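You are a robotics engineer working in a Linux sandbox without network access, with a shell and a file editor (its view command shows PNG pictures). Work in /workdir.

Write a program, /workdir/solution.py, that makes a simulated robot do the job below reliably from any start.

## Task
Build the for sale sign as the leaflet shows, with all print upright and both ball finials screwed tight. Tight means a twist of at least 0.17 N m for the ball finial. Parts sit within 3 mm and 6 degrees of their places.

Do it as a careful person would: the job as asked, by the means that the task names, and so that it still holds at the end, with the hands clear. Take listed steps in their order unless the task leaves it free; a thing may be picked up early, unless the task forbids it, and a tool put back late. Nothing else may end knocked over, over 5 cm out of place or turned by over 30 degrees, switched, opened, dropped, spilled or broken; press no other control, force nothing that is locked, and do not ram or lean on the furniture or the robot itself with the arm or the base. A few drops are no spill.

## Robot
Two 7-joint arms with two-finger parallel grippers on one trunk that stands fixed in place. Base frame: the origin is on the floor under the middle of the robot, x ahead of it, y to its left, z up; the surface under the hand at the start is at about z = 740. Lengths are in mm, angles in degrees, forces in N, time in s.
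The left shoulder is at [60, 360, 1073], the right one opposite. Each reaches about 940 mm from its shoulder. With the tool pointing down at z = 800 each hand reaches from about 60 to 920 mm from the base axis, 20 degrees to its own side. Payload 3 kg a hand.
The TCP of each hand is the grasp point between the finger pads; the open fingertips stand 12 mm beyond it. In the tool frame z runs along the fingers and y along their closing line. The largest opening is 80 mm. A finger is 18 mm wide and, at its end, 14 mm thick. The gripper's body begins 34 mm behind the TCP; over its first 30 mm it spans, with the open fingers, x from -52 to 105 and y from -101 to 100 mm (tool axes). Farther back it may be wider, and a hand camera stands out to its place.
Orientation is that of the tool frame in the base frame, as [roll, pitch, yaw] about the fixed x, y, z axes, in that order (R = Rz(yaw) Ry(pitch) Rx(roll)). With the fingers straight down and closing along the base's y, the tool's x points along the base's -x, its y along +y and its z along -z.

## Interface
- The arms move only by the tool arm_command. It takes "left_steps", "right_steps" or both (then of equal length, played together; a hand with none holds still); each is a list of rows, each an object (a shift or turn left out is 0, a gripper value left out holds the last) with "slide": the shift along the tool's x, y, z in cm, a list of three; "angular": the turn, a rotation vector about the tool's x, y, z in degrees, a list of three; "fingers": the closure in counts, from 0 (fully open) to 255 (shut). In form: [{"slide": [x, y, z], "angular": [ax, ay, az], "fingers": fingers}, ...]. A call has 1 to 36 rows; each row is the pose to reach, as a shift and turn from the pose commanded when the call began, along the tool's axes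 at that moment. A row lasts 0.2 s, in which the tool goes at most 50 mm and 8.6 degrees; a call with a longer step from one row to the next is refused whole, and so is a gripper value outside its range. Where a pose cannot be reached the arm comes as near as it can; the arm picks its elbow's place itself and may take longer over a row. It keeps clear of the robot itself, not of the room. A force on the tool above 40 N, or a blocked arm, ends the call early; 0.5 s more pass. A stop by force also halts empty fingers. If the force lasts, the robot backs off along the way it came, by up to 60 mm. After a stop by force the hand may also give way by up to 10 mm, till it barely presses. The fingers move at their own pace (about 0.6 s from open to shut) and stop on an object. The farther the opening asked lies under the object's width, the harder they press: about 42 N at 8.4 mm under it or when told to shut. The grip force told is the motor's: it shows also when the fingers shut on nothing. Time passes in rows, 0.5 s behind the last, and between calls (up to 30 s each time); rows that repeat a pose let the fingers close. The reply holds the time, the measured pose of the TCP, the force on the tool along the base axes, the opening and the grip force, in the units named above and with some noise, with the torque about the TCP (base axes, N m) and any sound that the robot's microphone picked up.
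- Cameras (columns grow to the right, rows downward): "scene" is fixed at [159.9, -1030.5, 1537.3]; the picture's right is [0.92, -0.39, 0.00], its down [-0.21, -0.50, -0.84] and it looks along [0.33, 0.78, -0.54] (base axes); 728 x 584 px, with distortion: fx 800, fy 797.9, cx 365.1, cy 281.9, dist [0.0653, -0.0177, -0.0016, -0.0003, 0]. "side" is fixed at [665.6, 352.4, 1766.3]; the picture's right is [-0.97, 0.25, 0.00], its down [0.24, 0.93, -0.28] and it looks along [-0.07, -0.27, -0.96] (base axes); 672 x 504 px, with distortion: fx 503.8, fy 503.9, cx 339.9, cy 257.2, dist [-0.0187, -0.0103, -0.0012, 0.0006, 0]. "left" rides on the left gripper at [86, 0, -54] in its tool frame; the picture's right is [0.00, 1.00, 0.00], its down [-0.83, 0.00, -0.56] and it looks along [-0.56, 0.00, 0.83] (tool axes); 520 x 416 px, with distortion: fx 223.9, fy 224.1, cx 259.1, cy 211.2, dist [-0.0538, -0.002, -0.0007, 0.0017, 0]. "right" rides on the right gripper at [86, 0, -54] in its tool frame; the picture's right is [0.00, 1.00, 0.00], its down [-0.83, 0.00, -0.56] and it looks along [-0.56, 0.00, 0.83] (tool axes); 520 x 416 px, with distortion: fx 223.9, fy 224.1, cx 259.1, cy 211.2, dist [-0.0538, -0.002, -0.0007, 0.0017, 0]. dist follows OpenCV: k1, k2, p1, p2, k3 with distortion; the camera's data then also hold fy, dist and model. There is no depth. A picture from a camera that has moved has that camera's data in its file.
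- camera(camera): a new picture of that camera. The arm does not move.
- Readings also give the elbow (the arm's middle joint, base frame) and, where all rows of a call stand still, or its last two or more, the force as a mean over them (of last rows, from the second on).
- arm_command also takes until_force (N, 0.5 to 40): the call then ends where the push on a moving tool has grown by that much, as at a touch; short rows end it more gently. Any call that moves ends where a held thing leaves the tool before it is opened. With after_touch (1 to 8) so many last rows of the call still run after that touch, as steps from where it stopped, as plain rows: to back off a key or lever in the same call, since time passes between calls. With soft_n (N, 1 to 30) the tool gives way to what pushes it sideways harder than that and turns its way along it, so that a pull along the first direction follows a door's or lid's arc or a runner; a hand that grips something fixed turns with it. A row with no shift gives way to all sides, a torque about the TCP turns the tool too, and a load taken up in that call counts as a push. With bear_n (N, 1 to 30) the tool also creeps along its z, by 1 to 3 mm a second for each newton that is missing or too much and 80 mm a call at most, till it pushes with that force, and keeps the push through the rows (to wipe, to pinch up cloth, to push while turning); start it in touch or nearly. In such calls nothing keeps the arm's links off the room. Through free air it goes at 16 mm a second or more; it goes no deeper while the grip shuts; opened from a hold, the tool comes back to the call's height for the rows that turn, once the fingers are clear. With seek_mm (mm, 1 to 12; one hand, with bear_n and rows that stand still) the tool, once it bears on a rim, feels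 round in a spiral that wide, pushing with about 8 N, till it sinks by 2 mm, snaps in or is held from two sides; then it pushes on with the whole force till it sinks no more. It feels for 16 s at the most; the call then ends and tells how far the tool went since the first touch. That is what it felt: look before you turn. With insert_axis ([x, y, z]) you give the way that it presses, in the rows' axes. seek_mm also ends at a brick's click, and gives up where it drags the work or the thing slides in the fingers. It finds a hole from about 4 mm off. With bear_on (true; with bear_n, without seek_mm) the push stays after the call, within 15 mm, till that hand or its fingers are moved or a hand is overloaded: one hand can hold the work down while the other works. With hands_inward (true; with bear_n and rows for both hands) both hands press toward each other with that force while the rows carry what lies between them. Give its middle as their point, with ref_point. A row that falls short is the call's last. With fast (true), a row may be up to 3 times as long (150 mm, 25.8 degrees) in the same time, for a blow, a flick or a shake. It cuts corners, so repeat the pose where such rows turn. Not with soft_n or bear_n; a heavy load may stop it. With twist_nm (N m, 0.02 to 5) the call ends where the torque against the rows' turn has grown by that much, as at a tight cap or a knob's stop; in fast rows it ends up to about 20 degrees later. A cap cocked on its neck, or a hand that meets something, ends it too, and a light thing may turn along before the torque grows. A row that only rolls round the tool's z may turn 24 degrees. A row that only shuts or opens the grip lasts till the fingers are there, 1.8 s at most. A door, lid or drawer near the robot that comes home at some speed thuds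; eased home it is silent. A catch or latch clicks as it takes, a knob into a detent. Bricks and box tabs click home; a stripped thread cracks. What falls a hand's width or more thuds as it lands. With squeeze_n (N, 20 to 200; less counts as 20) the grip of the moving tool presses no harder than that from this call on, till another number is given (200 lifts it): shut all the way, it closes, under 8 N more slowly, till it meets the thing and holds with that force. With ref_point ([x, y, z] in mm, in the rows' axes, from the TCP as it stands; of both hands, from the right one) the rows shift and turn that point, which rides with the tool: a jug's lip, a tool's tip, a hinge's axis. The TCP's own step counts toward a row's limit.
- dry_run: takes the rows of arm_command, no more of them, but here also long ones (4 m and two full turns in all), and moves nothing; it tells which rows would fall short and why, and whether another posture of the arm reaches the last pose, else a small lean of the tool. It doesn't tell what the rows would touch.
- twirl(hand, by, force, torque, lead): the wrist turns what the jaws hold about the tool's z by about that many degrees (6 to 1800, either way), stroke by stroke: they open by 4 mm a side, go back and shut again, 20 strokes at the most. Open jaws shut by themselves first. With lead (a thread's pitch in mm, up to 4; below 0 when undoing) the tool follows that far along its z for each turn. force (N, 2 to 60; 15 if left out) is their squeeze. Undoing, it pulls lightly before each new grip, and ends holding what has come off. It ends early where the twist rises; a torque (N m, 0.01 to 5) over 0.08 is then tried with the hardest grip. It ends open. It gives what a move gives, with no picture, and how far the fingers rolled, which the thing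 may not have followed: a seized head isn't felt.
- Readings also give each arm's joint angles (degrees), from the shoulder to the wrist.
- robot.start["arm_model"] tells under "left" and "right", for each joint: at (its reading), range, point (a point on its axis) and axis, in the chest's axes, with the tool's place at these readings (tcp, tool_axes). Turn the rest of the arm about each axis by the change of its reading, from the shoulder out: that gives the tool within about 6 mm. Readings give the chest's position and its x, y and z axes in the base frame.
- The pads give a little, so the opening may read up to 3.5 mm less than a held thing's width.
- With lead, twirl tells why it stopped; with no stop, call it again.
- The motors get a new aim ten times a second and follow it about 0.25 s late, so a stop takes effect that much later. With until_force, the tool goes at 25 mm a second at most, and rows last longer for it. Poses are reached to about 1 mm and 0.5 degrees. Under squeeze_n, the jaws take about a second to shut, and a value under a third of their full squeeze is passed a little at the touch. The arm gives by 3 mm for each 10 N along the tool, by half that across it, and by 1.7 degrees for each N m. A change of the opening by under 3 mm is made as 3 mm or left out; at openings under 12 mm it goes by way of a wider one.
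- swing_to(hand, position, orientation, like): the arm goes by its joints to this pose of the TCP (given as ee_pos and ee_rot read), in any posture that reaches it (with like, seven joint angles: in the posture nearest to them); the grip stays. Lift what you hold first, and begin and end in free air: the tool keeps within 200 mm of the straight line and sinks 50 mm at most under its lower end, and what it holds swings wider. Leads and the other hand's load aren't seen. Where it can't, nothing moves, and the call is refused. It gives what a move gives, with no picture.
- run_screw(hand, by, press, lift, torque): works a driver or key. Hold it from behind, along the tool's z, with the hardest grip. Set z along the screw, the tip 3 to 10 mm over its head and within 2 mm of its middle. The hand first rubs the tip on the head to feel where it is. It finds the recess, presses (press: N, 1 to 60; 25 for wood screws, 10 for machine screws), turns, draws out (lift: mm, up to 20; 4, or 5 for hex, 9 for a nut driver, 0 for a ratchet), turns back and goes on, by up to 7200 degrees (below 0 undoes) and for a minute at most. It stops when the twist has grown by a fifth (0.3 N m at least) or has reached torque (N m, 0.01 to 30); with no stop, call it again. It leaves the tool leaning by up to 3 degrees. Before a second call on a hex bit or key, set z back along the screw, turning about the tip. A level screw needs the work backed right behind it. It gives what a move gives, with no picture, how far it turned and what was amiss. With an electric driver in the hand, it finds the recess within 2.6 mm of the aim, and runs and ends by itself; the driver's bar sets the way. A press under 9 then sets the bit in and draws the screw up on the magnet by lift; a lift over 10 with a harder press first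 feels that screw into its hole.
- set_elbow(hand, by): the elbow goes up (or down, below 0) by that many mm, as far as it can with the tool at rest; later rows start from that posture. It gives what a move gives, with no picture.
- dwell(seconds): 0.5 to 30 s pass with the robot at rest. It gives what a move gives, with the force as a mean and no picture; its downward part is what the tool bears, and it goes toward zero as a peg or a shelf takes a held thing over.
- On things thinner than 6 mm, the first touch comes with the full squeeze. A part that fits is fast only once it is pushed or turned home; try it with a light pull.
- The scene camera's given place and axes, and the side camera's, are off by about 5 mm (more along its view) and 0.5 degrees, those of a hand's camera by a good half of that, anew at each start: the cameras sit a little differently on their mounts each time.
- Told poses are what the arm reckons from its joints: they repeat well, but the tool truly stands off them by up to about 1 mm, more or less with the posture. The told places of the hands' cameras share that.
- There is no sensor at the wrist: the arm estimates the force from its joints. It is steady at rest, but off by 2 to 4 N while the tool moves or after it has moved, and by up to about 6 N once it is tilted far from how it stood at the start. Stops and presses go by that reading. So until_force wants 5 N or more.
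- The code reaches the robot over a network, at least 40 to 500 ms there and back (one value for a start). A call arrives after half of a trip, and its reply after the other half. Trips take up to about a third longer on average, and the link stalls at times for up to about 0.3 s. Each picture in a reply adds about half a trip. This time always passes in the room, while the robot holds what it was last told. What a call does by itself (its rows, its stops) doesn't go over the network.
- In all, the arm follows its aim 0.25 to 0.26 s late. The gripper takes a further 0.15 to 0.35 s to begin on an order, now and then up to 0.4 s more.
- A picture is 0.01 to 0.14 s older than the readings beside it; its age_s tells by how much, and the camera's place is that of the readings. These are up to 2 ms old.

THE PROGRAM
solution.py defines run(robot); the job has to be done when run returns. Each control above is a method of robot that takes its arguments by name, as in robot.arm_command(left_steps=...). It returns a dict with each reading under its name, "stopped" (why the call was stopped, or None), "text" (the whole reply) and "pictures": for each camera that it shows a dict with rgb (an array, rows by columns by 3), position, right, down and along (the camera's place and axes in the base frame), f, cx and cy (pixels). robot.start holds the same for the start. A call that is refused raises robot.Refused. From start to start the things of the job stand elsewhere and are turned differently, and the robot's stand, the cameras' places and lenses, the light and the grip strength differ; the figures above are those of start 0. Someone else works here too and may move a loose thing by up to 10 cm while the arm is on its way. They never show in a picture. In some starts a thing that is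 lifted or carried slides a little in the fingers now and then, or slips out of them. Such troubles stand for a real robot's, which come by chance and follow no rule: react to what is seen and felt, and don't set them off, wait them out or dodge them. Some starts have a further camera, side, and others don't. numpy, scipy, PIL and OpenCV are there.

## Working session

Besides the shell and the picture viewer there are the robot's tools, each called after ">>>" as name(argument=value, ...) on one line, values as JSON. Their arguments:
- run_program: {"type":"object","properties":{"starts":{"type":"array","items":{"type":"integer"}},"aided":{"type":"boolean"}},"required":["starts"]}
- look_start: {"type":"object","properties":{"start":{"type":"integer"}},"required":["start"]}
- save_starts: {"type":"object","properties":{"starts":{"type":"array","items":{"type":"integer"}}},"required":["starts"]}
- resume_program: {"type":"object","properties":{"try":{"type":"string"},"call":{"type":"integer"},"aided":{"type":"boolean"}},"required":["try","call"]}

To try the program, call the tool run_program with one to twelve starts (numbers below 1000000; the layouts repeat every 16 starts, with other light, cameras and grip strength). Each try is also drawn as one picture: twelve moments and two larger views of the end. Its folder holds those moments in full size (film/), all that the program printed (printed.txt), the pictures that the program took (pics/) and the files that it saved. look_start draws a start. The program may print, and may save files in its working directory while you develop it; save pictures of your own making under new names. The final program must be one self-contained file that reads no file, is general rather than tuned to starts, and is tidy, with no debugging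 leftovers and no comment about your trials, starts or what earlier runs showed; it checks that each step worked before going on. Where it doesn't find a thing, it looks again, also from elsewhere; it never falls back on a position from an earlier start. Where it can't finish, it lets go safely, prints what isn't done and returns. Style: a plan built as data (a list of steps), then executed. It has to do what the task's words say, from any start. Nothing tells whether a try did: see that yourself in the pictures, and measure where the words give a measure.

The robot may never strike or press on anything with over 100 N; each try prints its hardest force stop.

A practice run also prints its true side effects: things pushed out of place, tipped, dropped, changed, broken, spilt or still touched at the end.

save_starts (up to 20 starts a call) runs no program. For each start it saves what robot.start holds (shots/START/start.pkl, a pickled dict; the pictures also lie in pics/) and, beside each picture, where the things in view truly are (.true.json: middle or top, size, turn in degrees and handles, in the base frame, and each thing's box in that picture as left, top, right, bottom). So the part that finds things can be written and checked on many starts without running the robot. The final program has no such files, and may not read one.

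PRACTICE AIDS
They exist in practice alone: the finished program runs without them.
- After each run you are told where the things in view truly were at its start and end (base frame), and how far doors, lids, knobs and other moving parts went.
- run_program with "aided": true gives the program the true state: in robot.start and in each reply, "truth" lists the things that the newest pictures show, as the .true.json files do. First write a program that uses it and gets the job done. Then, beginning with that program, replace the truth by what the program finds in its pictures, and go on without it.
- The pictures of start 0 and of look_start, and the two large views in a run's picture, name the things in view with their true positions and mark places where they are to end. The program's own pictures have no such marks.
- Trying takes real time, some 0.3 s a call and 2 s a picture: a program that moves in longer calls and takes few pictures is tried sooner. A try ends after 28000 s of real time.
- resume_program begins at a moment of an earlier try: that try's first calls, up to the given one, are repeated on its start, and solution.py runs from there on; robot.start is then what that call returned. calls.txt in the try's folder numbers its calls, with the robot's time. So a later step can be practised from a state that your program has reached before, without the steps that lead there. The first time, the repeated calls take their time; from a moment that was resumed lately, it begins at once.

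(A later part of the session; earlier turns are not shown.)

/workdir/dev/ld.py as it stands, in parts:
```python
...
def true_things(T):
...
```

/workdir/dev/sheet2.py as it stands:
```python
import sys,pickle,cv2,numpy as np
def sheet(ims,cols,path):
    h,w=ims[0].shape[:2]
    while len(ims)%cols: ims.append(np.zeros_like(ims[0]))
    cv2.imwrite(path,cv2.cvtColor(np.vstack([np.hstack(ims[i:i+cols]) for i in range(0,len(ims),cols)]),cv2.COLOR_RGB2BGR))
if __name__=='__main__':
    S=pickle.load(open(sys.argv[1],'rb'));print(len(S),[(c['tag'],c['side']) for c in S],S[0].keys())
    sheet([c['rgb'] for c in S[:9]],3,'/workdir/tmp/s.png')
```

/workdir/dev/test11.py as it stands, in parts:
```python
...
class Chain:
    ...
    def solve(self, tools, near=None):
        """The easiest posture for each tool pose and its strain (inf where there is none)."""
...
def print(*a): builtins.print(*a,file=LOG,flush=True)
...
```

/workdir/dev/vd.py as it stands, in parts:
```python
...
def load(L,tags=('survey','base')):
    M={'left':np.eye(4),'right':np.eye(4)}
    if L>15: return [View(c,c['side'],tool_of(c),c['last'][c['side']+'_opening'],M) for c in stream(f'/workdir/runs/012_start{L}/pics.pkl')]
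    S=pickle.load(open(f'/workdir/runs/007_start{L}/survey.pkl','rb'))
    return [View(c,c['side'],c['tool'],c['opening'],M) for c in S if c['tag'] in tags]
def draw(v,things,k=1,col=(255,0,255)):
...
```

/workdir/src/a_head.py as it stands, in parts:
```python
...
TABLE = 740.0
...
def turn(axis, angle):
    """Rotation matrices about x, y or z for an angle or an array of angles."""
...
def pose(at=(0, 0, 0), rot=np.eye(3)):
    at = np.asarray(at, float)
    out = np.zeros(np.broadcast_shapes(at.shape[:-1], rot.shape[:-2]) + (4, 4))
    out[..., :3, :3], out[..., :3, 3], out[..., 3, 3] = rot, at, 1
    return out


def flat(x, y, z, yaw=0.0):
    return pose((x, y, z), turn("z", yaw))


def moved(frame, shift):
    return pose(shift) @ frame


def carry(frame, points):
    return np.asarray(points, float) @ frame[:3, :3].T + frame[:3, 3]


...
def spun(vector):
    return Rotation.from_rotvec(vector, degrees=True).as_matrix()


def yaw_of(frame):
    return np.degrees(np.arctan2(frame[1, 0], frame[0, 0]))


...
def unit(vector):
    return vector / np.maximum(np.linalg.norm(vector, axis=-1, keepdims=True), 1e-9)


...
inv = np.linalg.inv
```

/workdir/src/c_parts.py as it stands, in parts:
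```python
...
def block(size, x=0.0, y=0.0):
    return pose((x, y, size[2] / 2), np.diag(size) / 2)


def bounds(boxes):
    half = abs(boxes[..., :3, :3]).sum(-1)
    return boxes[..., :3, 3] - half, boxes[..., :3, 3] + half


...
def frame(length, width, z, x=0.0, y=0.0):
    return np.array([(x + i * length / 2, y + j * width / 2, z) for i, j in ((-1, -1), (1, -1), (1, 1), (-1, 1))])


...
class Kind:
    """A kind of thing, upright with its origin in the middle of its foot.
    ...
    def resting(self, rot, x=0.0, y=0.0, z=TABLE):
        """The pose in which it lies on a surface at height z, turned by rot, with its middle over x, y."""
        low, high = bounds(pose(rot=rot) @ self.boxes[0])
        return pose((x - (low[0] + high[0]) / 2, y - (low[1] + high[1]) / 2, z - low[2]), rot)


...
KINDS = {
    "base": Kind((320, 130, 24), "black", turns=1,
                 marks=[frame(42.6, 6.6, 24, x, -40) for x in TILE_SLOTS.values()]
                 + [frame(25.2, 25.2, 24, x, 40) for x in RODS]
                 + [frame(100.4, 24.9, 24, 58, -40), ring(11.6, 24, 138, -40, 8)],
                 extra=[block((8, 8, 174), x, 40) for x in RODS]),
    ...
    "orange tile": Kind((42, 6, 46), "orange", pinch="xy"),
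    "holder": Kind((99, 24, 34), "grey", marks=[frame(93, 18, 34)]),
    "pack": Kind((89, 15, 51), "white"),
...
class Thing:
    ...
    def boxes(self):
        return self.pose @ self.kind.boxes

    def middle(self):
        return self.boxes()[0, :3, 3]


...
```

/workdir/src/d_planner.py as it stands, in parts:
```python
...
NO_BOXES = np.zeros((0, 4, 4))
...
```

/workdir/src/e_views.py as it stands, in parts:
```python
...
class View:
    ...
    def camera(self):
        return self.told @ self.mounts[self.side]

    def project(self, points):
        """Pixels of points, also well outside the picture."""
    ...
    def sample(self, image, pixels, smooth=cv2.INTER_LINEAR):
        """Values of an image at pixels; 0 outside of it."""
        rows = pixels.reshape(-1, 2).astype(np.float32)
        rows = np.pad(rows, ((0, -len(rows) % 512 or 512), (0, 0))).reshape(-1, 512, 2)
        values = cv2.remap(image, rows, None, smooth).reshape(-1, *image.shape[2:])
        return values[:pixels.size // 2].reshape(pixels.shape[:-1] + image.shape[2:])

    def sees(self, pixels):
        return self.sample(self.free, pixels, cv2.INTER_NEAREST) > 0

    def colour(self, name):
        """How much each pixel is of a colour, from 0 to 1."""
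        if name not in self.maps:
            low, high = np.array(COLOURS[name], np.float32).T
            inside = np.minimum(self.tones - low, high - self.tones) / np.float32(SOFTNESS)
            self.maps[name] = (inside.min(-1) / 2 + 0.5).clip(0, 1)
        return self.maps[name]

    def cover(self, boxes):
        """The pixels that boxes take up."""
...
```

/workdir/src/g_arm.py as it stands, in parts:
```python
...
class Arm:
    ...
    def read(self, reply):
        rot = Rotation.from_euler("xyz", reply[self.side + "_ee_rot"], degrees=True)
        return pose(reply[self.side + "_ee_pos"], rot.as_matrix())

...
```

View /workdir/tmp/s.png

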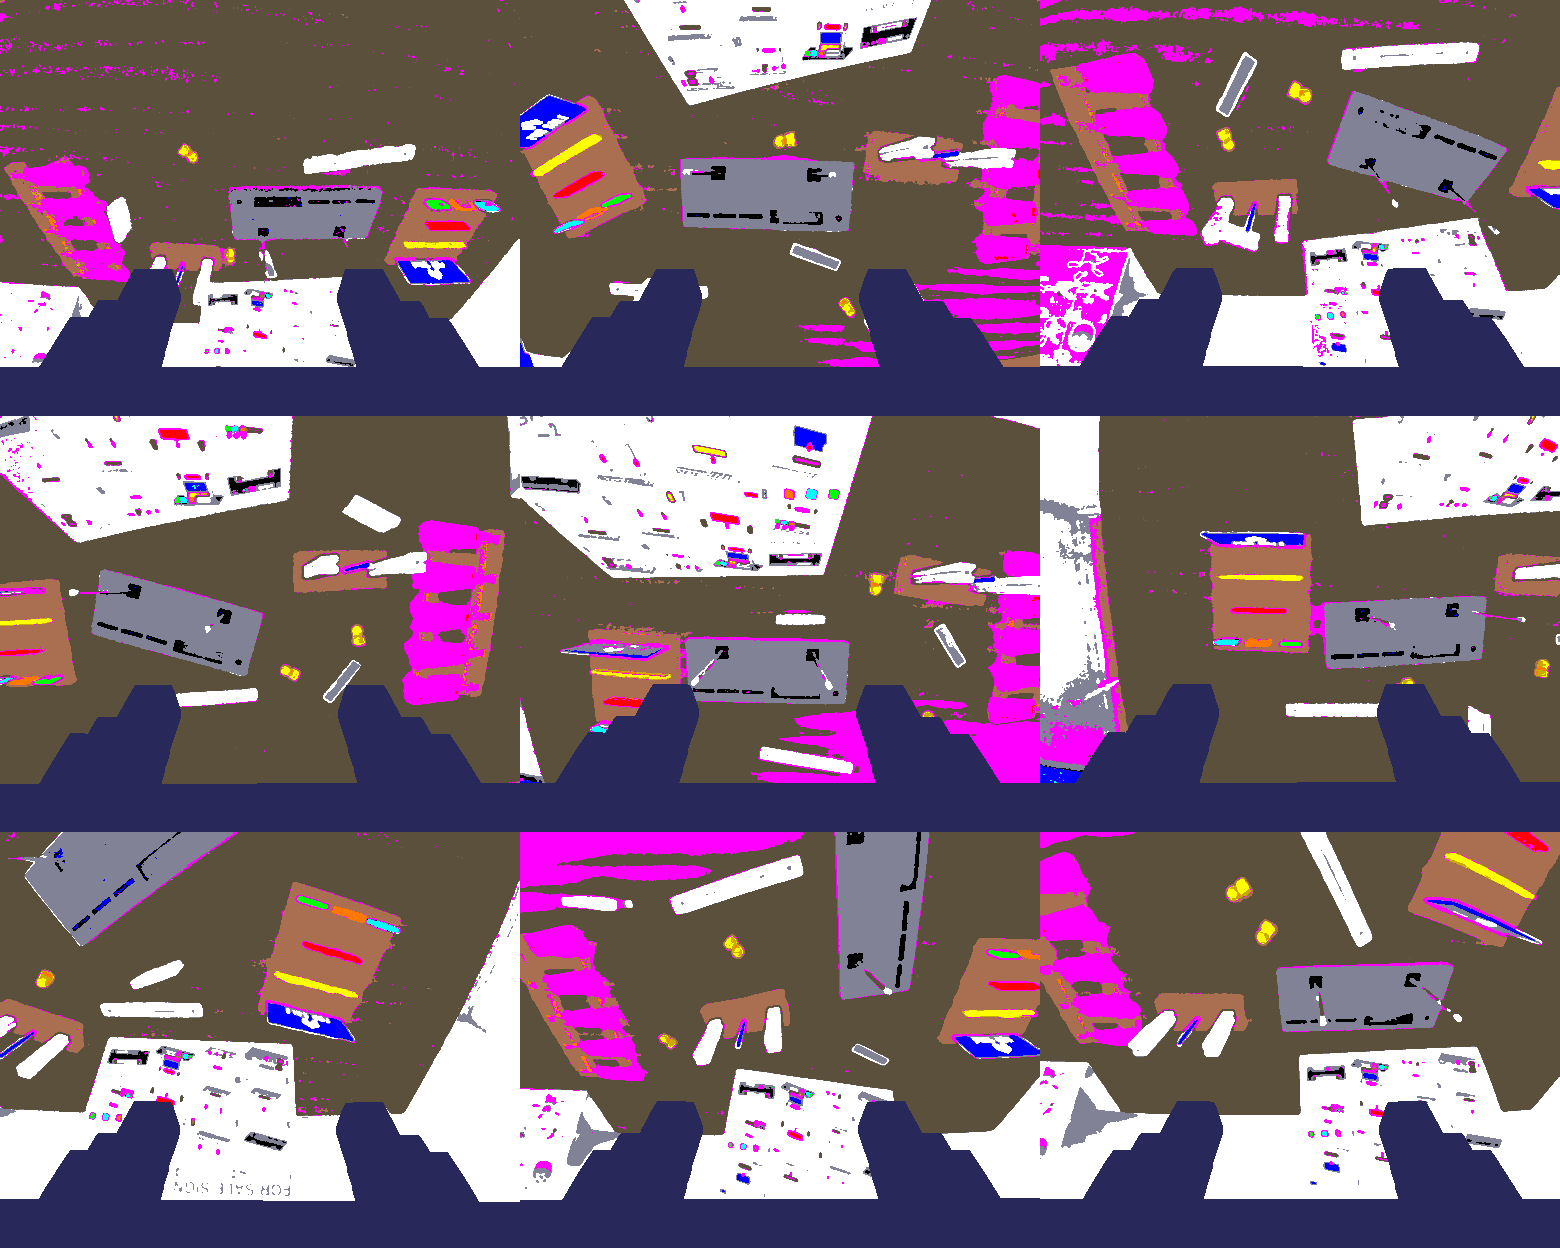

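```bash
cd /workdir && cat > src/f_finding.py <<'EOF'


# ---------------------------------------------------------------- fitting shapes to pictures

def twisted(twist, pivot):
    """The motion of a shift and a turn (six numbers) about a pivot pose."""
    return pivot @ pose(twist[:3], spun(twist[3:])) @ inv(pivot)


def hidden(eye, points, boxes):
    """Which points lie in or behind any of the boxes."""
    into = inv(boxes)
    start = into[:, :3, :3] @ eye + into[:, :3, 3]
    way = np.einsum("bij,nj->nbi", into[:, :3, :3], points - eye) + 1e-9
    one, other = (-1 - start) / way, (1 - start) / way
    return (np.minimum(one, other).max(-1).clip(0) < np.maximum(one, other).min(-1).clip(None, 1)).any(1)


class Outline:
    """Points along the contour of a thing and the rims of its holes, as far as one view shows them."""

    def __init__(self, view, kind, at, others):
        self.view, self.colour = view, kind.colour
        eye = view.camera()[:3, 3]
        local_eye = carry(inv(at), eye)
        loops = []
        for solid in kind.solids:
            rays = solid - local_eye
            axes = np.linalg.svd(unit(rays), full_matrices=False)[2]
            loops.append(solid[cv2.convexHull(np.float32(rays @ axes[1:].T / (rays @ axes[:1].T)), returnPoints=False)[:, 0]])
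        loops += [mark for mark in kind.marks if unit(local_eye - mark.mean(0))[2] > 0.35]
        starts, ends = np.vstack(loops), np.vstack([np.roll(loop, -1, 0) for loop in loops])
        loop = np.repeat(np.arange(len(loops)), [len(loop) for loop in loops])
        length = np.linalg.norm(view.project(carry(at, ends)) - view.project(carry(at, starts)), axis=1)
        number = np.clip(length / 2.5, 1, 80).astype(int)
        edge = np.repeat(np.arange(len(number)), number)
        along = (np.concatenate([np.arange(n) for n in number]) + 0.5) / number[edge]
        own = starts[edge] + along[:, None] * (ends - starts)[edge]
        points, loop = carry(at, own), loop[edge]
        pixels = view.project(points)
        normals = unit(view.project(carry(at, own + 0.5 * unit(ends - starts)[edge])) - pixels)[:, ::-1] * (1, -1)
        inward = view.project(carry(at, own + 0.02 * (np.array([one.mean(0) for one in loops])[loop] - own))) - pixels
        normals *= -np.sign((normals * inward).sum(1))[:, None]
        keep = view.sees(pixels + 3 * normals) & view.sees(pixels - 3 * normals) & ~hidden(eye, points, others)
        for index in range(len(kind.solids)):
            hull = pixels[loop == index].astype(np.float32)
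            for i in np.nonzero(keep & (loop != index) & (loop < len(kind.solids)))[0]:
                keep[i] = cv2.pointPolygonTest(hull, tuple(pixels[i]), True) < -1
        self.own, self.points, self.pixels, self.normals, self.edge = (v[keep] for v in (own, points, pixels, normals, edge))
        self.contour = loop[keep] < len(kind.solids)
        self.weight = np.minimum(length / number / 2.5, 1)[self.edge]
        self.share = keep.mean()

    def across(self, image, offsets):
        return self.view.sample(image, self.pixels[:, None] + offsets[:, None] * self.normals[:, None])

    def contrast(self, offsets):
        """How much more the picture is of the thing's colour within an edge so far out than beyond it."""
        tint, light = self.view.colour(self.colour), np.ascontiguousarray(self.view.tones[..., 2])
        rim = (3 * (self.across(light, offsets + 1.5) - self.across(light, offsets - 1.5))).clip(-1, 1)
        return np.where(self.contour[:, None], self.across(tint, offsets - 1.2) - self.across(tint, offsets + 2.6), rim)

    def edges(self, reach):
        """How far out the picture's edges lie, and how clear they are."""
        offsets = np.arange(-reach - 0.5, reach + 0.6, 0.5)
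        slope = np.linalg.norm(self.across(self.view.rgb, offsets + 0.5) - self.across(self.view.rgb, offsets - 0.5), axis=2)
        near = (abs(np.subtract.outer(*[np.arange(len(slope))] * 2)) < 3) & np.equal.outer(self.edge, self.edge)
        slope, gate = (near @ values / near.sum(1, keepdims=True) for values in (slope, 0.25 + self.contrast(offsets).clip(0)))
        peak = (slope[:, 1:-1] >= slope[:, :-2]) & (slope[:, 1:-1] > slope[:, 2:])
        merit = peak * (slope ** 0.5 * gate * np.exp(-(offsets / reach) ** 2))[:, 1:-1]
        rows, best = np.arange(len(slope)), merit.argmax(1) + 1
        before, top, after = (slope[rows, best + i] for i in (-1, 0, 1))
        found = offsets[best] + (0.25 * (after - before) / np.maximum(2 * top - before - after, 1e-6)).clip(-0.3, 0.3)
        return found, peak.any(1) * self.weight * np.minimum(top / 20, 1) * np.minimum(gate[rows, best], 1)

    def shifts(self, motions):
        """How far out the points move in the picture with each of some small motions."""
        return np.array([((self.view.project(carry(motion, self.points)) - self.pixels) * self.normals).sum(1)
                         for motion in motions]).T


class Match:
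    """The pose of a thing, fitted to pictures.

    play: by how much it may be off along and about the axes of a pivot (level and through its middle, if not given).
    """

    def __init__(self, kind, at, views, others, play=(20, 20, 0, 0, 0, 20), pivot=None):
        self.kind, self.pose, self.views, self.others = kind, at, views, others
        self.pivot = pose((at @ kind.boxes[0])[:3, 3]) if pivot is None else pivot
        self.play = np.diag(play)[np.nonzero(play)].astype(float)

    def outlines(self):
        outlines = (Outline(view, self.kind, self.pose, self.others) for view in self.views)
        return [outline for outline in outlines if outline.weight.sum() > 3]

    def shifts(self, outline):
        return 50 * outline.shifts([twisted(twist / 50, self.pivot) for twist in self.play])

    def move(self, amounts):
        motion = twisted(amounts @ self.play, self.pivot)
        self.pose, self.pivot = motion @ self.pose, moved(self.pivot, carry(motion, self.pivot[:3, 3]) - self.pivot[:3, 3])

    def slide(self, span=1.0):
        """Tries poses all over the play and takes the one at which the colours agree best."""
        outlines, offsets = self.outlines(), np.arange(-24, 24.1, 0.5)
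        if outlines:
            grid = np.linspace(-span, span, int(2200 ** (1 / len(self.play))) // 2 * 2 + 1)
            trials = np.array(list(itertools.product(grid, repeat=len(self.play))), np.float32)
            score = -0.5 * np.linalg.norm(trials, axis=1)
            for outline in outlines:
                index = (trials @ np.float32(2 * self.shifts(outline).T) + 48.5).astype(int).clip(0, 96)
                score += outline.contrast(offsets)[np.arange(index.shape[1]), index] @ outline.weight
            self.move(trials[score.argmax()])
        return self

    def snap(self, mounts=False):
        """Draws the outline onto the edges in the pictures; with mounts, the cameras' mounts are fitted along."""
        count, done = len(self.play), np.zeros(len(self.play) + 13)
        mount_play = np.diag([3, 3, 3, 0.5, 0.5, 0.5])
        for reach in (4.0, 3.0, 2.0, 2.0)[not mounts:]:
            rows, offsets, weights = [np.zeros((0, count + 13))], [[]], [[]]
            for outline in self.outlines():
                row = np.zeros((len(outline.own), count + 13))
                row[:, :count], row[:, -1] = self.shifts(outline), 0.15 * outline.contour
                if mounts:
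                    first = count + 6 * (outline.view.side == "left")
                    row[:, first:first + 6] = 10 * outline.shifts([twisted(-twist / 10, outline.view.camera()) for twist in mount_play])
                offset, weight = outline.edges(reach)
                rows, offsets, weights = rows + [row], offsets + [offset], weights + [weight]
            rows, offsets, weights = (np.concatenate(values) for values in (rows, offsets, weights))
            step = np.zeros(count + 13)
            for scale in (1.5, 1.0, 0.6, 0.5, 0.5):
                trust = weights / (1 + ((offsets - rows @ step) / scale) ** 2)
                self.information = rows.T @ (trust[:, None] * rows) + np.eye(count + 13)
                step = np.linalg.solve(self.information, rows.T @ (trust * offsets) - done)
            done[:-1] += step[:-1]
            self.move(step[:count])
            for side, first in (("right", count), ("left", count + 6)) if mounts else ():
                twist = step[first:first + 6] @ mount_play
                self.views[0].mounts[side] = self.views[0].mounts[side] @ pose(twist[:3], spun(twist[3:]))
        self.agreement = (weights * (abs(offsets - rows @ step) < 0.8)).sum() / max(weights.sum(), 1)
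        return self

    def score(self):
        """How well the pictures show the thing at this pose: about 0 if it is not there, up to 1."""
        outlines = self.outlines()
        total = sum(outline.contrast(np.zeros(1))[:, 0] @ outline.weight for outline in outlines)
        return total / (sum(outline.weight.sum() for outline in outlines) + 3)


# ---------------------------------------------------------------- searching the table

CELL = 3.0
WORK_AREA = np.array([(300.0, -640.0), (1000.0, 600.0)])


def floor_plan(views, colour, height, known, area):
    """How much each cell of a level plane is of a colour, in the mean of the views. Known things are left out."""
    x, y = np.meshgrid(*(np.arange(low, high, CELL) for low, high in area.T), indexing="ij")
    cells = np.dstack([x, y, np.full(x.shape, height)])
    total, weight = np.zeros(x.shape), np.full(x.shape, 0.2)
    for view in views:
        pixels = view.project(cells)
        clear = view.sample(view.free & (1 - cv2.dilate(view.cover(known), np.ones((3, 3)))), pixels, cv2.INTER_NEAREST)
        clear = clear * np.minimum(400 / np.linalg.norm(cells - view.camera()[:3, 3], axis=-1), 1.3) ** 3
        total += clear * view.sample(view.colour(colour), pixels)
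        weight += clear
    return cells, np.float32(total / weight)


def search(kind, rest, views, known, others, area=WORK_AREA, tries=3):
    """The likeliest poses of a thing that rests so, anywhere and turned any way: matches, the best first."""
    low, high = bounds(rest @ kind.boxes[0])
    height = min(carry(rest, np.vstack(kind.solids))[:, 2].mean() + 0.15 * (high - low)[2], high[2])
    cells, plan = floor_plan(views, kind.colour, height, known, area)
    half = (high - low)[:2] / 2
    span = np.arange(-int(np.hypot(*half) / CELL) - 6, int(np.hypot(*half) / CELL) + 7) * CELL
    yaws, responses = np.arange(0, 180, 7.5 if half.max() > 30 else 22.5), []
    for yaw in yaws:
        beyond = (abs(np.dstack(np.meshgrid(span, span, indexing="ij")) @ turn("z", yaw)[:2, :2]) - half).max(-1)
        within, around = beyond < 1, (beyond > 5) & (beyond < 16)
        responses.append(cv2.filter2D(plan ** 2, -1, within / within.sum() - around / around.sum(), borderType=cv2.BORDER_CONSTANT))
    best, found = np.max(responses, 0), []
    for _ in range(tries):
        i, j = np.unravel_index(best.argmax(), best.shape)
        if best[i, j] < 0.1:
            break
        best[np.linalg.norm(cells - cells[i, j], axis=-1) < 30] = 0
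        yaw = yaws[np.argmax([response[i, j] for response in responses])]
        for flip in (0,) if len(kind.turns) > 1 and rest[2, 2] > 0.9 else (0, 180):
            at = flat(*cells[i, j, :2], 0, yaw + flip) @ moved(rest, -(low + high) / 2 * (1, 1, 0))
            match = Match(kind, at, views, others, (12, 12, 0, 0, 0, min(25, 900 / half.max())))
            found.append(match.slide().slide(0.4).snap())
    return sorted(found, key=lambda match: -match.score())
EOF
python3 - <<'EOF'
p='/workdir/src/c_parts.py';s=open(p).read()
s=s.replace('''Kind((99, 24, 34), "grey", marks=[frame(93, 18, 34)])''','''Kind((99, 24, 34), "grey", solids=[frame(99, 24, 34)], marks=[frame(93, 18, 34)])''')
open(p,'w').write(s)
EOF
cat > dev/f1.py <<'EOF'
exec(open('/workdir/dev/vd.py').read())
def err(m,name,T):
    t=min((t for t in T if t.name==name),key=lambda t:np.linalg.norm(t.middle()-(m.pose@m.kind.boxes[0])[:3,3]))
    d=(m.pose@m.kind.boxes[0])[:3,3]-t.middle();k=2 if t.pose[2,2]<.5 else 0
    a=np.degrees(np.arctan2(m.pose[1,k],m.pose[0,k])-np.arctan2(t.pose[1,k],t.pose[0,k]));per=360 if k==2 or name=='base' else 180
    return d[0],d[1],(a+per/2)%per-per/2
def survey(V,T):
    known=NO_BOXES;others=NO_BOXES;out=[]
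    for name,z,rot in [('base',0,0),('strip',6,0),('panel',6,0),('plate',6,0),('green tile',6,0),('teal tile',6,0),('orange tile',6,0),('post',10,0),('post',10,0),('pen',6,0),('rail',0,0),('holder',0,0),('pack',0,0),('finial',0,90),('finial',0,90)]:
        t0=time.time();k=KINDS[name];ms=search(k,k.resting(turn('y',rot),z=TABLE+z),V,known,others)
        if not ms: out.append(name+' NONE');continue
        m=ms[0]
        if name=='base': m.snap(True).snap(True)
        e=err(m,name,T);out.append(f'{name[:5]} {e[0]:.1f} {e[1]:.1f} {e[2]:.0f} s'+'/'.join(f'{x.score()*100:.0f}' for x in ms[:2])+f' a{m.agreement*100:.0f}'+(' BAD' if max(abs(e[0]),abs(e[1]))>3 or (abs(e[2])>8 and name!='pen') else ''))
        others=np.concatenate([others,m.pose@k.boxes])
        if name!='base': known=np.concatenate([known,m.pose@k.boxes])
    return out
if __name__=='__main__':
  for L in map(int,sys.argv[1:]):
    t0=time.time();V=load(L,('survey',));T=true_things(TRUTH[L%16]);print(L,' | '.join(survey(V,T)),round(time.time()-t0),flush=True)
EOF
OMP_NUM_THREADS=1 python3 dev/f1.py 16 24
```

```text
16 base -0.4 -0.8 0 s60/39 a96 | strip -0.1 -2.1 0 s51/45 a70 | panel -0.4 4.4 -0 s34/32 a89 BAD | plate 0.7 -1.4 0 s50/47 a76 | green 0.5 -1.3 -1 s44/23 a91 | teal  0.8 -2.0 -1 s46/17 a79 | orang 0.6 -1.8 1 s66/23 a73 | post -1.1 0.1 -89 s45/9 a81 BAD | post -2.8 0.9 -66 s40/9 a57 BAD | pen -1.2 -0.4 -7 s19 a86 | rail 0.4 -0.4 -0 s78/60 a83 | holde -1.6 -1.0 -0 s87/60 a63 | pack -0.5 0.6 0 s60/27 a83 | finia -0.6 -0.4 -0 s72/63 a81 | finia 0.2 -0.7 -0 s58/47 a95 11
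24 base -0.5 0.4 0 s64/26 a98 | strip -0.9 0.5 -0 s56/55 a83 | panel -0.6 0.9 -0 s29/13 a92 | plate -1.3 1.4 -0 s54/54 a76 | green -0.8 0.6 0 s47/44 a91 | teal  -1.2 0.3 -1 s44/18 a89 | orang -1.9 0.7 -0 s68/30 a87 | post -0.1 0.1 89 s38/36 a80 BAD | post -0.1 -0.7 89 s36/6 a76 BAD | pen 0.0 0.1 2 s26/9 a92 | rail -1.1 0.9 -0 s74/55 a96 | holde -0.3 0.5 -0 s88/58 a66 | pack 1.0 0.2 0 s59/11 a82 | finia -0.1 0.4 1 s66/64 a89 | finia 0.7 0.3 -1 s64/55 a89 10
```

```bash
cd /workdir && sed -i "s/per=360 if k==2 or name=='base' else 180/per=360 if k==2 or name=='base' else 90 if name=='post' else 180/" dev/f1.py && export OMP_NUM_THREADS=1 && (python3 dev/f1.py 17 19 22 25 27 28 31 > tmp/a.txt & python3 dev/f1.py 2 4 5 7 8 10 13 14 > tmp/b.txt; wait; cat tmp/a.txt tmp/b.txt | sed 's/ a[0-9]*//g')
```

```text
17 base 0.2 -0.3 -0 s65/41 | strip 0.1 0.0 0 s59/59 | panel -0.5 -0.6 0 s45/30 | plate 0.1 0.0 0 s63/46 | green 0.0 -0.7 1 s56/21 | teal  0.4 -0.3 0 s57/17 | orang 0.2 -0.2 0 s68/12 | post -0.1 0.7 -0 s46/41 | post -0.6 -0.0 -0 s41/7 | pen -434.4 942.1 -75 s18/15 BAD | rail 0.1 -0.7 -0 s82/61 | holde 0.3 0.0 -0 s93/65 | pack 0.1 -0.0 1 s59/29 | finia 0.3 -0.4 -0 s76/70 | finia 0.6 0.5 0 s70/59 12
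19 base 0.2 -0.8 -0 s62/23 | strip -1.2 -0.4 -0 s58/57 | panel 0.5 7.1 -0 s27/24 BAD | plate -1.2 0.7 -1 s60/50 | green -0.7 0.1 -0 s50/18 | teal  -1.5 -0.4 0 s48/20 | orang -0.9 0.2 0 s63/21 | post -1.6 -2.2 36 s37/7 BAD | post 102.9 866.2 -13 s7/7 BAD | pen 1.1 -0.6 3 s13 | rail 0.5 0.3 1 s79/60 | holde 0.5 -0.4 0 s90/65 | pack -0.3 0.1 0 s52/36 | finia 0.6 -0.7 0 s67/65 | finia 0.2 -0.3 0 s65/53 11
22 base -0.3 -0.3 -0 s58/30 | strip 0.8 -0.8 0 s53/53 | panel -0.6 -10.2 -1 s21/21 BAD | plate 0.3 -1.0 0 s56/55 | green 0.7 -0.9 -1 s42/37 | teal  0.3 -1.3 0 s38/17 | orang 0.8 -0.9 0 s66/38 | post 0.2 -1.6 -1 s48/46 | post 0.1 -0.2 1 s46/18 | pen -0.1 -0.9 6 s18/12 | rail 0.3 -0.9 0 s80/59 | holde -0.4 0.3 0 s88/62 | pack -0.2 -0.3 0 s53/30 | finia -0.2 -0.8 0 s72/71 | finia 0.4 -0.6 -1 s71/56 10
25 base 0.4 -1.2 -0 s60/40 | strip 0.3 -0.2 -1 s61/53 | panel 1.1 5.2 -0 s27/27 BAD | plate 0.3 -0.5 -1 s60/52 | green -0.1 -1.0 -0 s38/19 | teal  0.5 -0.7 -0 s29/14 | orang -0.7 -0.5 0 s53/19 | post 171.8 880.3 18 s9/2 BAD | post 186.4 877.7 13 s14/2 BAD | pen -0.3 -1.5 -60 s12 | rail -0.4 -1.5 -0 s68/50 | holde -0.6 -1.5 -0 s89/67 | pack -0.2 -1.0 0 s58/45 | finia 0.4 -1.8 -1 s73/69 | finia -0.3 -0.7 0 s69/53 10
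27 base 1.0 0.8 0 s58/28 | strip 1.0 0.6 0 s59/52 | panel 1.8 6.8 0 s28/25 BAD | plate 1.3 0.3 1 s53/53 | green 1.1 0.7 0 s40/16 | teal  0.3 -0.0 -1 s44/24 | orang 0.5 -0.1 0 s65/21 | post 1.9 -1.0 -3 s48/39 | post 1.1 0.5 -0 s39/9 | pen 1.3 0.4 -0 s10 | rail 0.6 0.6 0 s75/58 | holde 1.6 0.6 -0 s89/18 | pack 0.8 0.2 -0 s65/29 | finia 1.2 0.1 1 s63/56 | finia 1.3 -0.1 -1 s56/52 10
28 base -0.2 -0.5 0 s61/28 | strip -0.3 0.8 0 s51/47 | panel -0.4 0.4 0 s37/34 | plate -0.6 0.4 0 s63/53 | green -0.8 0.1 1 s48/23 | teal  -0.8 -0.2 1 s49/16 | orang -0.7 0.3 0 s64/31 | post -0.6 -0.7 2 s47/46 | post -1.0 0.3 0 s46/8 | pen -0.4 -0.6 -7 s30/8 | rail -0.2 -0.3 0 s82/59 | holde -1.0 -0.5 -0 s88/53 | pack -0.7 -0.8 -0 s53/35 | finia -1.1 0.3 -1 s81/77 | finia -0.8 -0.3 -0 s77/61 11
31 base 0.3 -0.4 -0 s62/40 | strip 0.3 0.6 0 s59/59 | panel -0.9 -5.0 -0 s28/26 BAD | plate -0.0 -0.1 -0 s55/49 | green 0.4 -0.1 0 s41/20 | teal  -0.3 -0.3 0 s40/15 | orang -0.0 0.2 0 s60/20 | post 1.3 -1.1 -1 s53/42 | post 1.0 -0.6 0 s42/10 | pen 1.8 -0.6 17 s22/20 | rail 0.4 -0.1 1 s82/61 | holde 1.6 -0.6 0 s94/72 | pack 0.9 -0.7 0 s58/34 | finia 1.3 -0.1 -0 s69/68 | finia 1.2 -0.8 1 s68/52 10
2 base -0.1 -0.5 0 s62/32 | strip 1.1 -1.5 -0 s56/56 | panel -1.2 -8.1 -0 s31/26 BAD | plate 0.2 -1.0 -0 s59/48 | green 0.4 -1.0 0 s53/36 | teal  0.4 -0.8 -0 s49/17 | orang 0.0 -0.4 -0 s69/24 | post -3.7 -1.3 26 s35/6 BAD | post 237.1 800.5 -3 s10/6 BAD | pen 0.2 -0.6 -27 s7 | rail 1.1 -1.2 0 s68/23 | holde 0.6 -1.2 -0 s86/60 | pack 0.3 -1.2 -0 s51/29 | finia 4.0 1.9 -173 s57/53 BAD | finia 0.5 -0.8 -0 s53/53 8
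4 base -1.5 -2.0 0 s58/52 | strip 2.8 -0.6 -0 s45/42 | panel -0.4 -1.5 -0 s31/30 | plate -0.6 -0.9 -0 s51/47 | green -1.4 -1.5 -0 s43/27 | teal  0.2 -1.2 -1 s44/19 | orang -0.9 -1.4 -2 s66/22 | post -1.5 -2.3 0 s44/9 | post -4.0 -1.5 13 s37/9 BAD | pen -415.8 820.2 68 s23/14 BAD | rail -1.2 -2.4 1 s79/60 | holde -0.7 -1.6 1 s85/30 | pack -1.8 -1.9 0 s53/38 | finia -1.6 -2.5 2 s60/53 | finia -1.8 -2.8 -3 s48/46 8
5 base 0.4 -1.8 -0 s49/30 | strip 2.1 -1.2 0 s48/48 | panel 0.7 -8.8 3 s32/28 BAD | plate 0.3 -1.6 0 s54/54 | green -0.3 -1.4 1 s48/22 | teal  -0.8 -1.7 1 s48/23 | orang -0.1 -1.2 1 s64/14 | post -4.0 -2.8 29 s34/6 BAD | post 90.2 104.4 6 s7/6 BAD | pen -519.8 976.6 88 s20/19 BAD | rail -0.2 -1.7 -0 s83/68 | holde 0.4 -1.3 0 s91/58 | pack 0.1 -2.2 0 s64/20 | finia -0.2 -1.8 -1 s78/76 | finia 0.3 -1.8 -1 s76/58 7
7 base 0.1 -0.7 0 s60/43 | strip 1.6 -1.1 -1 s50/45 | panel 0.7 -0.3 -0 s35/32 | plate 0.7 -0.2 -0 s53/41 | green 0.5 0.1 -1 s49/46 | teal  0.7 1.0 -0 s46/19 | orang 0.4 0.3 1 s67/31 | post -307.8 390.1 -3 s17/10 BAD | post 1.7 -2.0 -11 s57/12 BAD | pen -1.5 1.4 -40 s36/18 | rail 0.1 -0.7 -0 s80/52 | holde -0.5 -0.3 -0 s94/58 | pack 0.3 -0.5 0 s55/32 | finia 1.3 0.4 -0 s65/59 | finia -1.0 0.5 1 s59/49 8
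8 base 0.7 -0.7 0 s53/21 | strip 3.8 0.5 -1 s50/49 BAD | panel 1.4 5.4 -2 s29/27 BAD | plate 0.3 0.4 -0 s52/39 | green 0.9 -0.8 -0 s44/21 | teal  0.8 -0.5 -1 s52/20 | orang -0.0 -0.5 0 s72/30 | post -0.1 -0.7 -4 s45/14 | post -2.5 0.5 29 s46/14 BAD | pen 0.7 -0.2 -32 s28 | rail 0.4 0.0 -0 s86/61 | holde 0.8 -0.1 -0 s90/89 | pack -18.2 515.1 34 s41/31 BAD | finia 0.8 0.1 0 s81/76 | finia 1.5 0.3 -0 s76/53 7
10 base -2.2 -0.8 0 s58/45 | strip 0.7 -1.6 -0 s39/33 | panel -5.1 -7.5 -2 s44/30 BAD | plate -1.3 -0.6 0 s51/47 | green -1.4 -0.6 -1 s48/30 | teal  -2.1 -0.7 -1 s45/17 | orang -2.3 -0.7 -0 s64/21 | post 144.4 896.3 18 s9/9 BAD | post 115.3 900.1 -23 s9/9 BAD | pen -2.2 -1.0 -2 s25/22 | rail -1.7 -0.7 -0 s77/62 | holde -1.7 -0.2 -0 s91/64 | pack -2.1 -1.2 -0 s49/32 | finia -1.8 -1.4 -0 s73/66 | finia -1.9 -0.7 0 s66/58 7
13 base -0.4 0.2 -0 s45/24 | strip -0.3 0.2 0 s67/60 | panel 0.9 6.1 0 s30/27 BAD | plate -1.0 0.1 0 s59/48 | green -1.0 1.1 1 s58/22 | teal  -0.7 0.7 1 s53/28 | orang -1.2 -0.2 -1 s71/25 | post -1.7 -2.3 37 s51/7 BAD | post 190.0 151.3 9 s19/7 BAD | pen 0.4 -0.2 -10 s6 | rail -0.9 -0.1 -0 s80/62 | holde -0.3 0.1 -1 s88/11 | pack -0.8 0.0 -1 s70/15 | finia -0.9 -0.3 -1 s59/58 | finia -0.2 0.3 -1 s58/54 7
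14 base -3.4 -2.7 0 s62/25 BAD | strip -2.4 -2.3 -0 s56/53 | panel -3.1 -2.2 -0 s30/26 BAD | plate -2.8 -2.5 -0 s66/57 | green -2.6 -1.7 0 s54/28 | teal  -3.1 -2.2 -0 s51/21 BAD | orang -2.1 -2.3 -0 s59/29 | post -3.3 -2.6 -0 s58/55 BAD | post -5.7 -2.1 25 s55/19 BAD | pen -3.5 -2.0 18 s27/2 BAD | rail -2.7 -2.2 -0 s77/53 | holde -3.6 -1.7 0 s87/61 BAD | pack -2.9 -2.4 -0 s67/9 | finia -2.8 -3.2 -0 s79/71 BAD | finia -3.7 -2.2 0 s71/55 BAD 7
```

```bash
cd /workdir && cat > dev/f2.py <<'EOF'
exec(open('/workdir/dev/vd.py').read())
from scipy.optimize import minimize
def sharp(V,kind,at,others):
    s=n=0
    for v in V:
        o=Outline(v,kind,at,others)
        if len(o.own)>3:
            g=np.linalg.norm(o.across(v.rgb,np.array([.6]))-o.across(v.rgb,np.array([-.6])),axis=2)[:,0];s+=np.sqrt(g)@o.weight;n+=o.weight.sum()
    return s/n
for L in (17,28,31):
    V=load(L);T=true_things(TRUTH[L%16]);g=lambda n:[t for t in T if t.name==n]
    Match(KINDS['base'],g('base')[0].pose,V,NO_BOXES).snap(True).snap(True)
    st=g('stand')[0];oth=np.concatenate([t.boxes() for t in T if t is not st])
    f=lambda p:-sharp(V,Kind(tuple(p[:3]),'wood'),st.pose@flat(p[3],p[4],0),oth)
    r=min((minimize(f,x,method='Nelder-Mead',options=dict(initial_simplex=np.array(x)+np.vstack([np.zeros(5),np.eye(5)*3]),maxfev=200)) for x in([160,50,22,0,0],[170,55,30,0,0],[160,58,30,0,0])),key=lambda r:r.fun);print('stand',r.x,r.fun)
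    def K(w,h,lean): 
        return Kind((w,170,243),'white',turns=1,solids=[np.array([(-w/2,0,0),(w/2,0,0),(w/2,h*np.sin(np.radians(lean)),h*np.cos(np.radians(lean))),(-w/2,h*np.sin(np.radians(lean)),h*np.cos(np.radians(lean)))])])
    oth=np.concatenate([t.boxes() for t in T])
    cells,plan=floor_plan(V,'white',741,oth,np.array([(700,-500),(1100,400)]))
    lab,n=ndimage.label(plan>.85);m=lab==np.argmax(np.bincount(lab.ravel())[1:])+1;P=cells[m][:,:2]
    c=np.median(P[:,1]);near=[P[abs(P[:,1]-y)<4][:,0].min() for y in(c-120,c+120)]
    at=flat(np.mean(near),c,740,-90-np.degrees(np.arctan2(near[1]-near[0],240)))
    m=Match(K(420,297,35),at,V,oth,(40,40,0,0,0,8)).slide().slide(.3).snap();print(m.pose[:2,3],yaw_of(m.pose),m.score())
    f=lambda p:-sharp(V,K(*p[:3]),m.pose@flat(p[3],p[4],0),oth);x=[420,297,35,0,0]
    r=minimize(f,x,method='Nelder-Mead',options=dict(initial_simplex=np.array(x)+np.vstack([np.zeros(5),np.eye(5)*2]),maxfev=250));print('leaflet',r.x,r.fun)
EOF
OMP_NUM_THREADS=1 python3 dev/f2.py
```

```text
stand [170.4  55.5  30.1   0.5  -6.3] -4.058635606432231Traceback (most recent call last):
  File "/workdir/dev/f2.py", line 21, in <module>
    c=np.median(P[:,1]);near=[P[abs(P[:,1]-y)<4][:,0].min() for y in(c-120,c+120)]
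                              ~~~~~~~~~~~~~~~~~~~~~~~~~~~^^
    return umr_minimum(a, axis, None, out, keepdims, initial, where)
ValueError: zero-size array to reduction operation minimum which has no identity
```

```bash
cd /workdir && sed -i "s/lab,n=ndimage.label(plan>.85)/lab,n=ndimage.label(ndimage.binary_closing(plan>.6,iterations=4))/; s/c=np.median(P\[:,1\]);near=\[P\[abs(P\[:,1\]-y)<4\]\[:,0\].min() for y in(c-120,c+120)\]/P=P[P[:,0]<P[:,0].min()+110];c=np.median(P[:,1]);near=[P[abs(P[:,1]-y)<6][:,0].min() for y in(c-100,c+100)]/; s/near\[0\],240/near[0],200/" dev/f2.py && cat >> dev/f2.py <<'EOF'
    if L==17:
        ims=[draw(V[i],[st.pose@flat(0,0,0)@block((170,55,30))],3)[y:y+400,x:x+520] for i,y,x in((1,350,500),(5,400,500),(4,300,1000))]
        ims.append(cv2.resize(np.dstack([plan*255]*3).astype(np.uint8),(520,400)))
        sheet(ims,2,'/workdir/tmp/s.png')
EOF
OMP_NUM_THREADS=1 python3 dev/f2.py
```

```text
stand [170.4  55.5  30.1   0.5  -6.3] -4.058635606432231
[929.9 -58.8] -76.81168509716247 0.30120219812633375
leaflet [412.6 300.7  35.5   2.2   1.2] -4.275006644144843
stand [168.3  57.3  27.9   0.    5.4] -4.512396787768168
[866.7 -56.7] -90.24234039807477 0.44875789452736903
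leaflet [421.4 303.2  28.6   3.2   0.9] -7.543036727528823
stand [170.6  54.9  27.6   0.8  -5.4] -4.160429865177756
[ 917.8 -163.1] -83.85240841254733 0.3136245133605611
leaflet [421.7 298.3  29.2   4.3   1.1] -3.57897775673593
```

View /workdir/tmp/s.png

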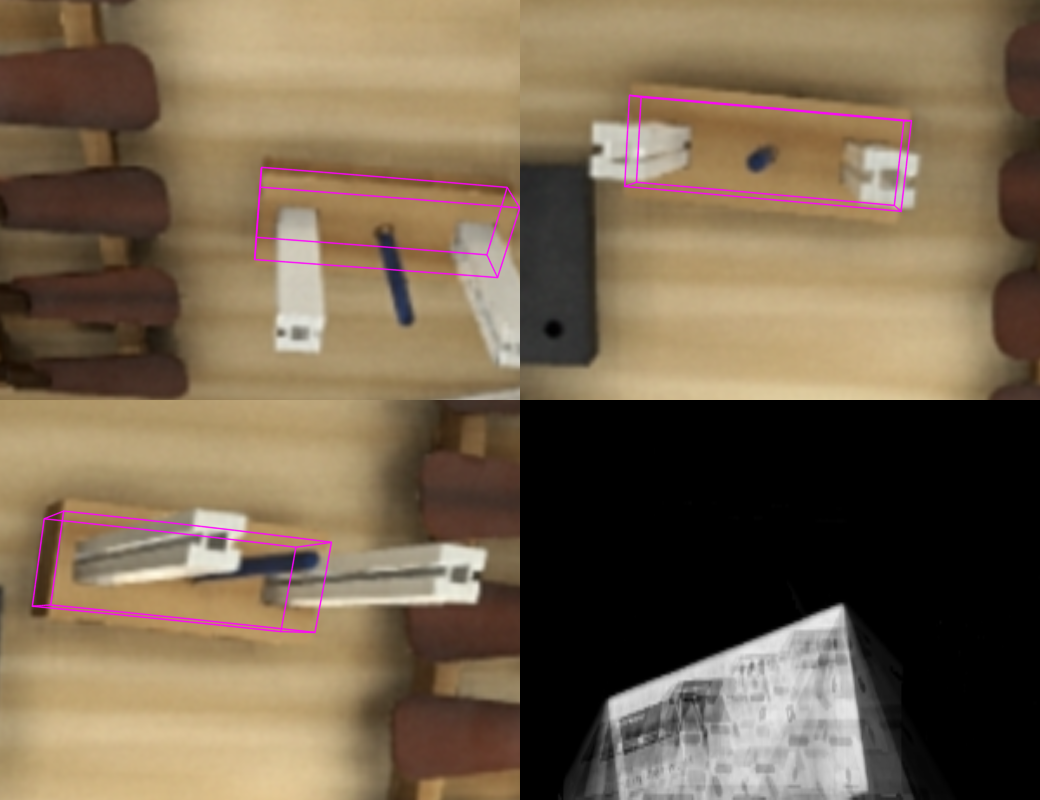

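```bash
cd /workdir && sed -i 's/for x in(\[160,50,22,0,0\],\[170,55,30,0,0\],\[160,58,30,0,0\])/for x in([170,69,29,0,0],)/; s/K(420,297,35)/K(420,297,30)/; s/x=\[420,297,35,0,0\]/x=[420,297,30,0,0]/; s/for L in (17,28,31)/for L in (17,28,31,22)/' dev/f2.py && OMP_NUM_THREADS=1 python3 dev/f2.py
```

```text
stand [169.   68.9  28.9  -0.2   0.2] -4.6232538798688605
[927.  -46.9] -76.86114639687806 0.3137388267651495
leaflet [418.9 298.8  30.   -2.1   1.4] -4.388171046429229
stand [170.8  69.4  27.7   1.4  -0.5] -5.103168086522186
[866.9 -58.8] -90.07676354327587 0.5567795547288854
leaflet [421.8 299.   28.7   1.5   0.6] -7.3853330034977756
stand [170.   68.4  29.1   0.7   1.4] -4.579668859141556
[ 913.  -118.5] -83.94520550177788 0.2990836945090338
leaflet [423.3 299.   28.2  -4.3   0.9] -3.733340747013528
stand [170.7  67.7  26.9   1.7   1.1] -4.666558278298457
[920.2  60. ] -89.82902148331236 0.5964740053782253
leaflet [420.5 296.4  28.2  -0.5   1. ] -6.687001263233944
```

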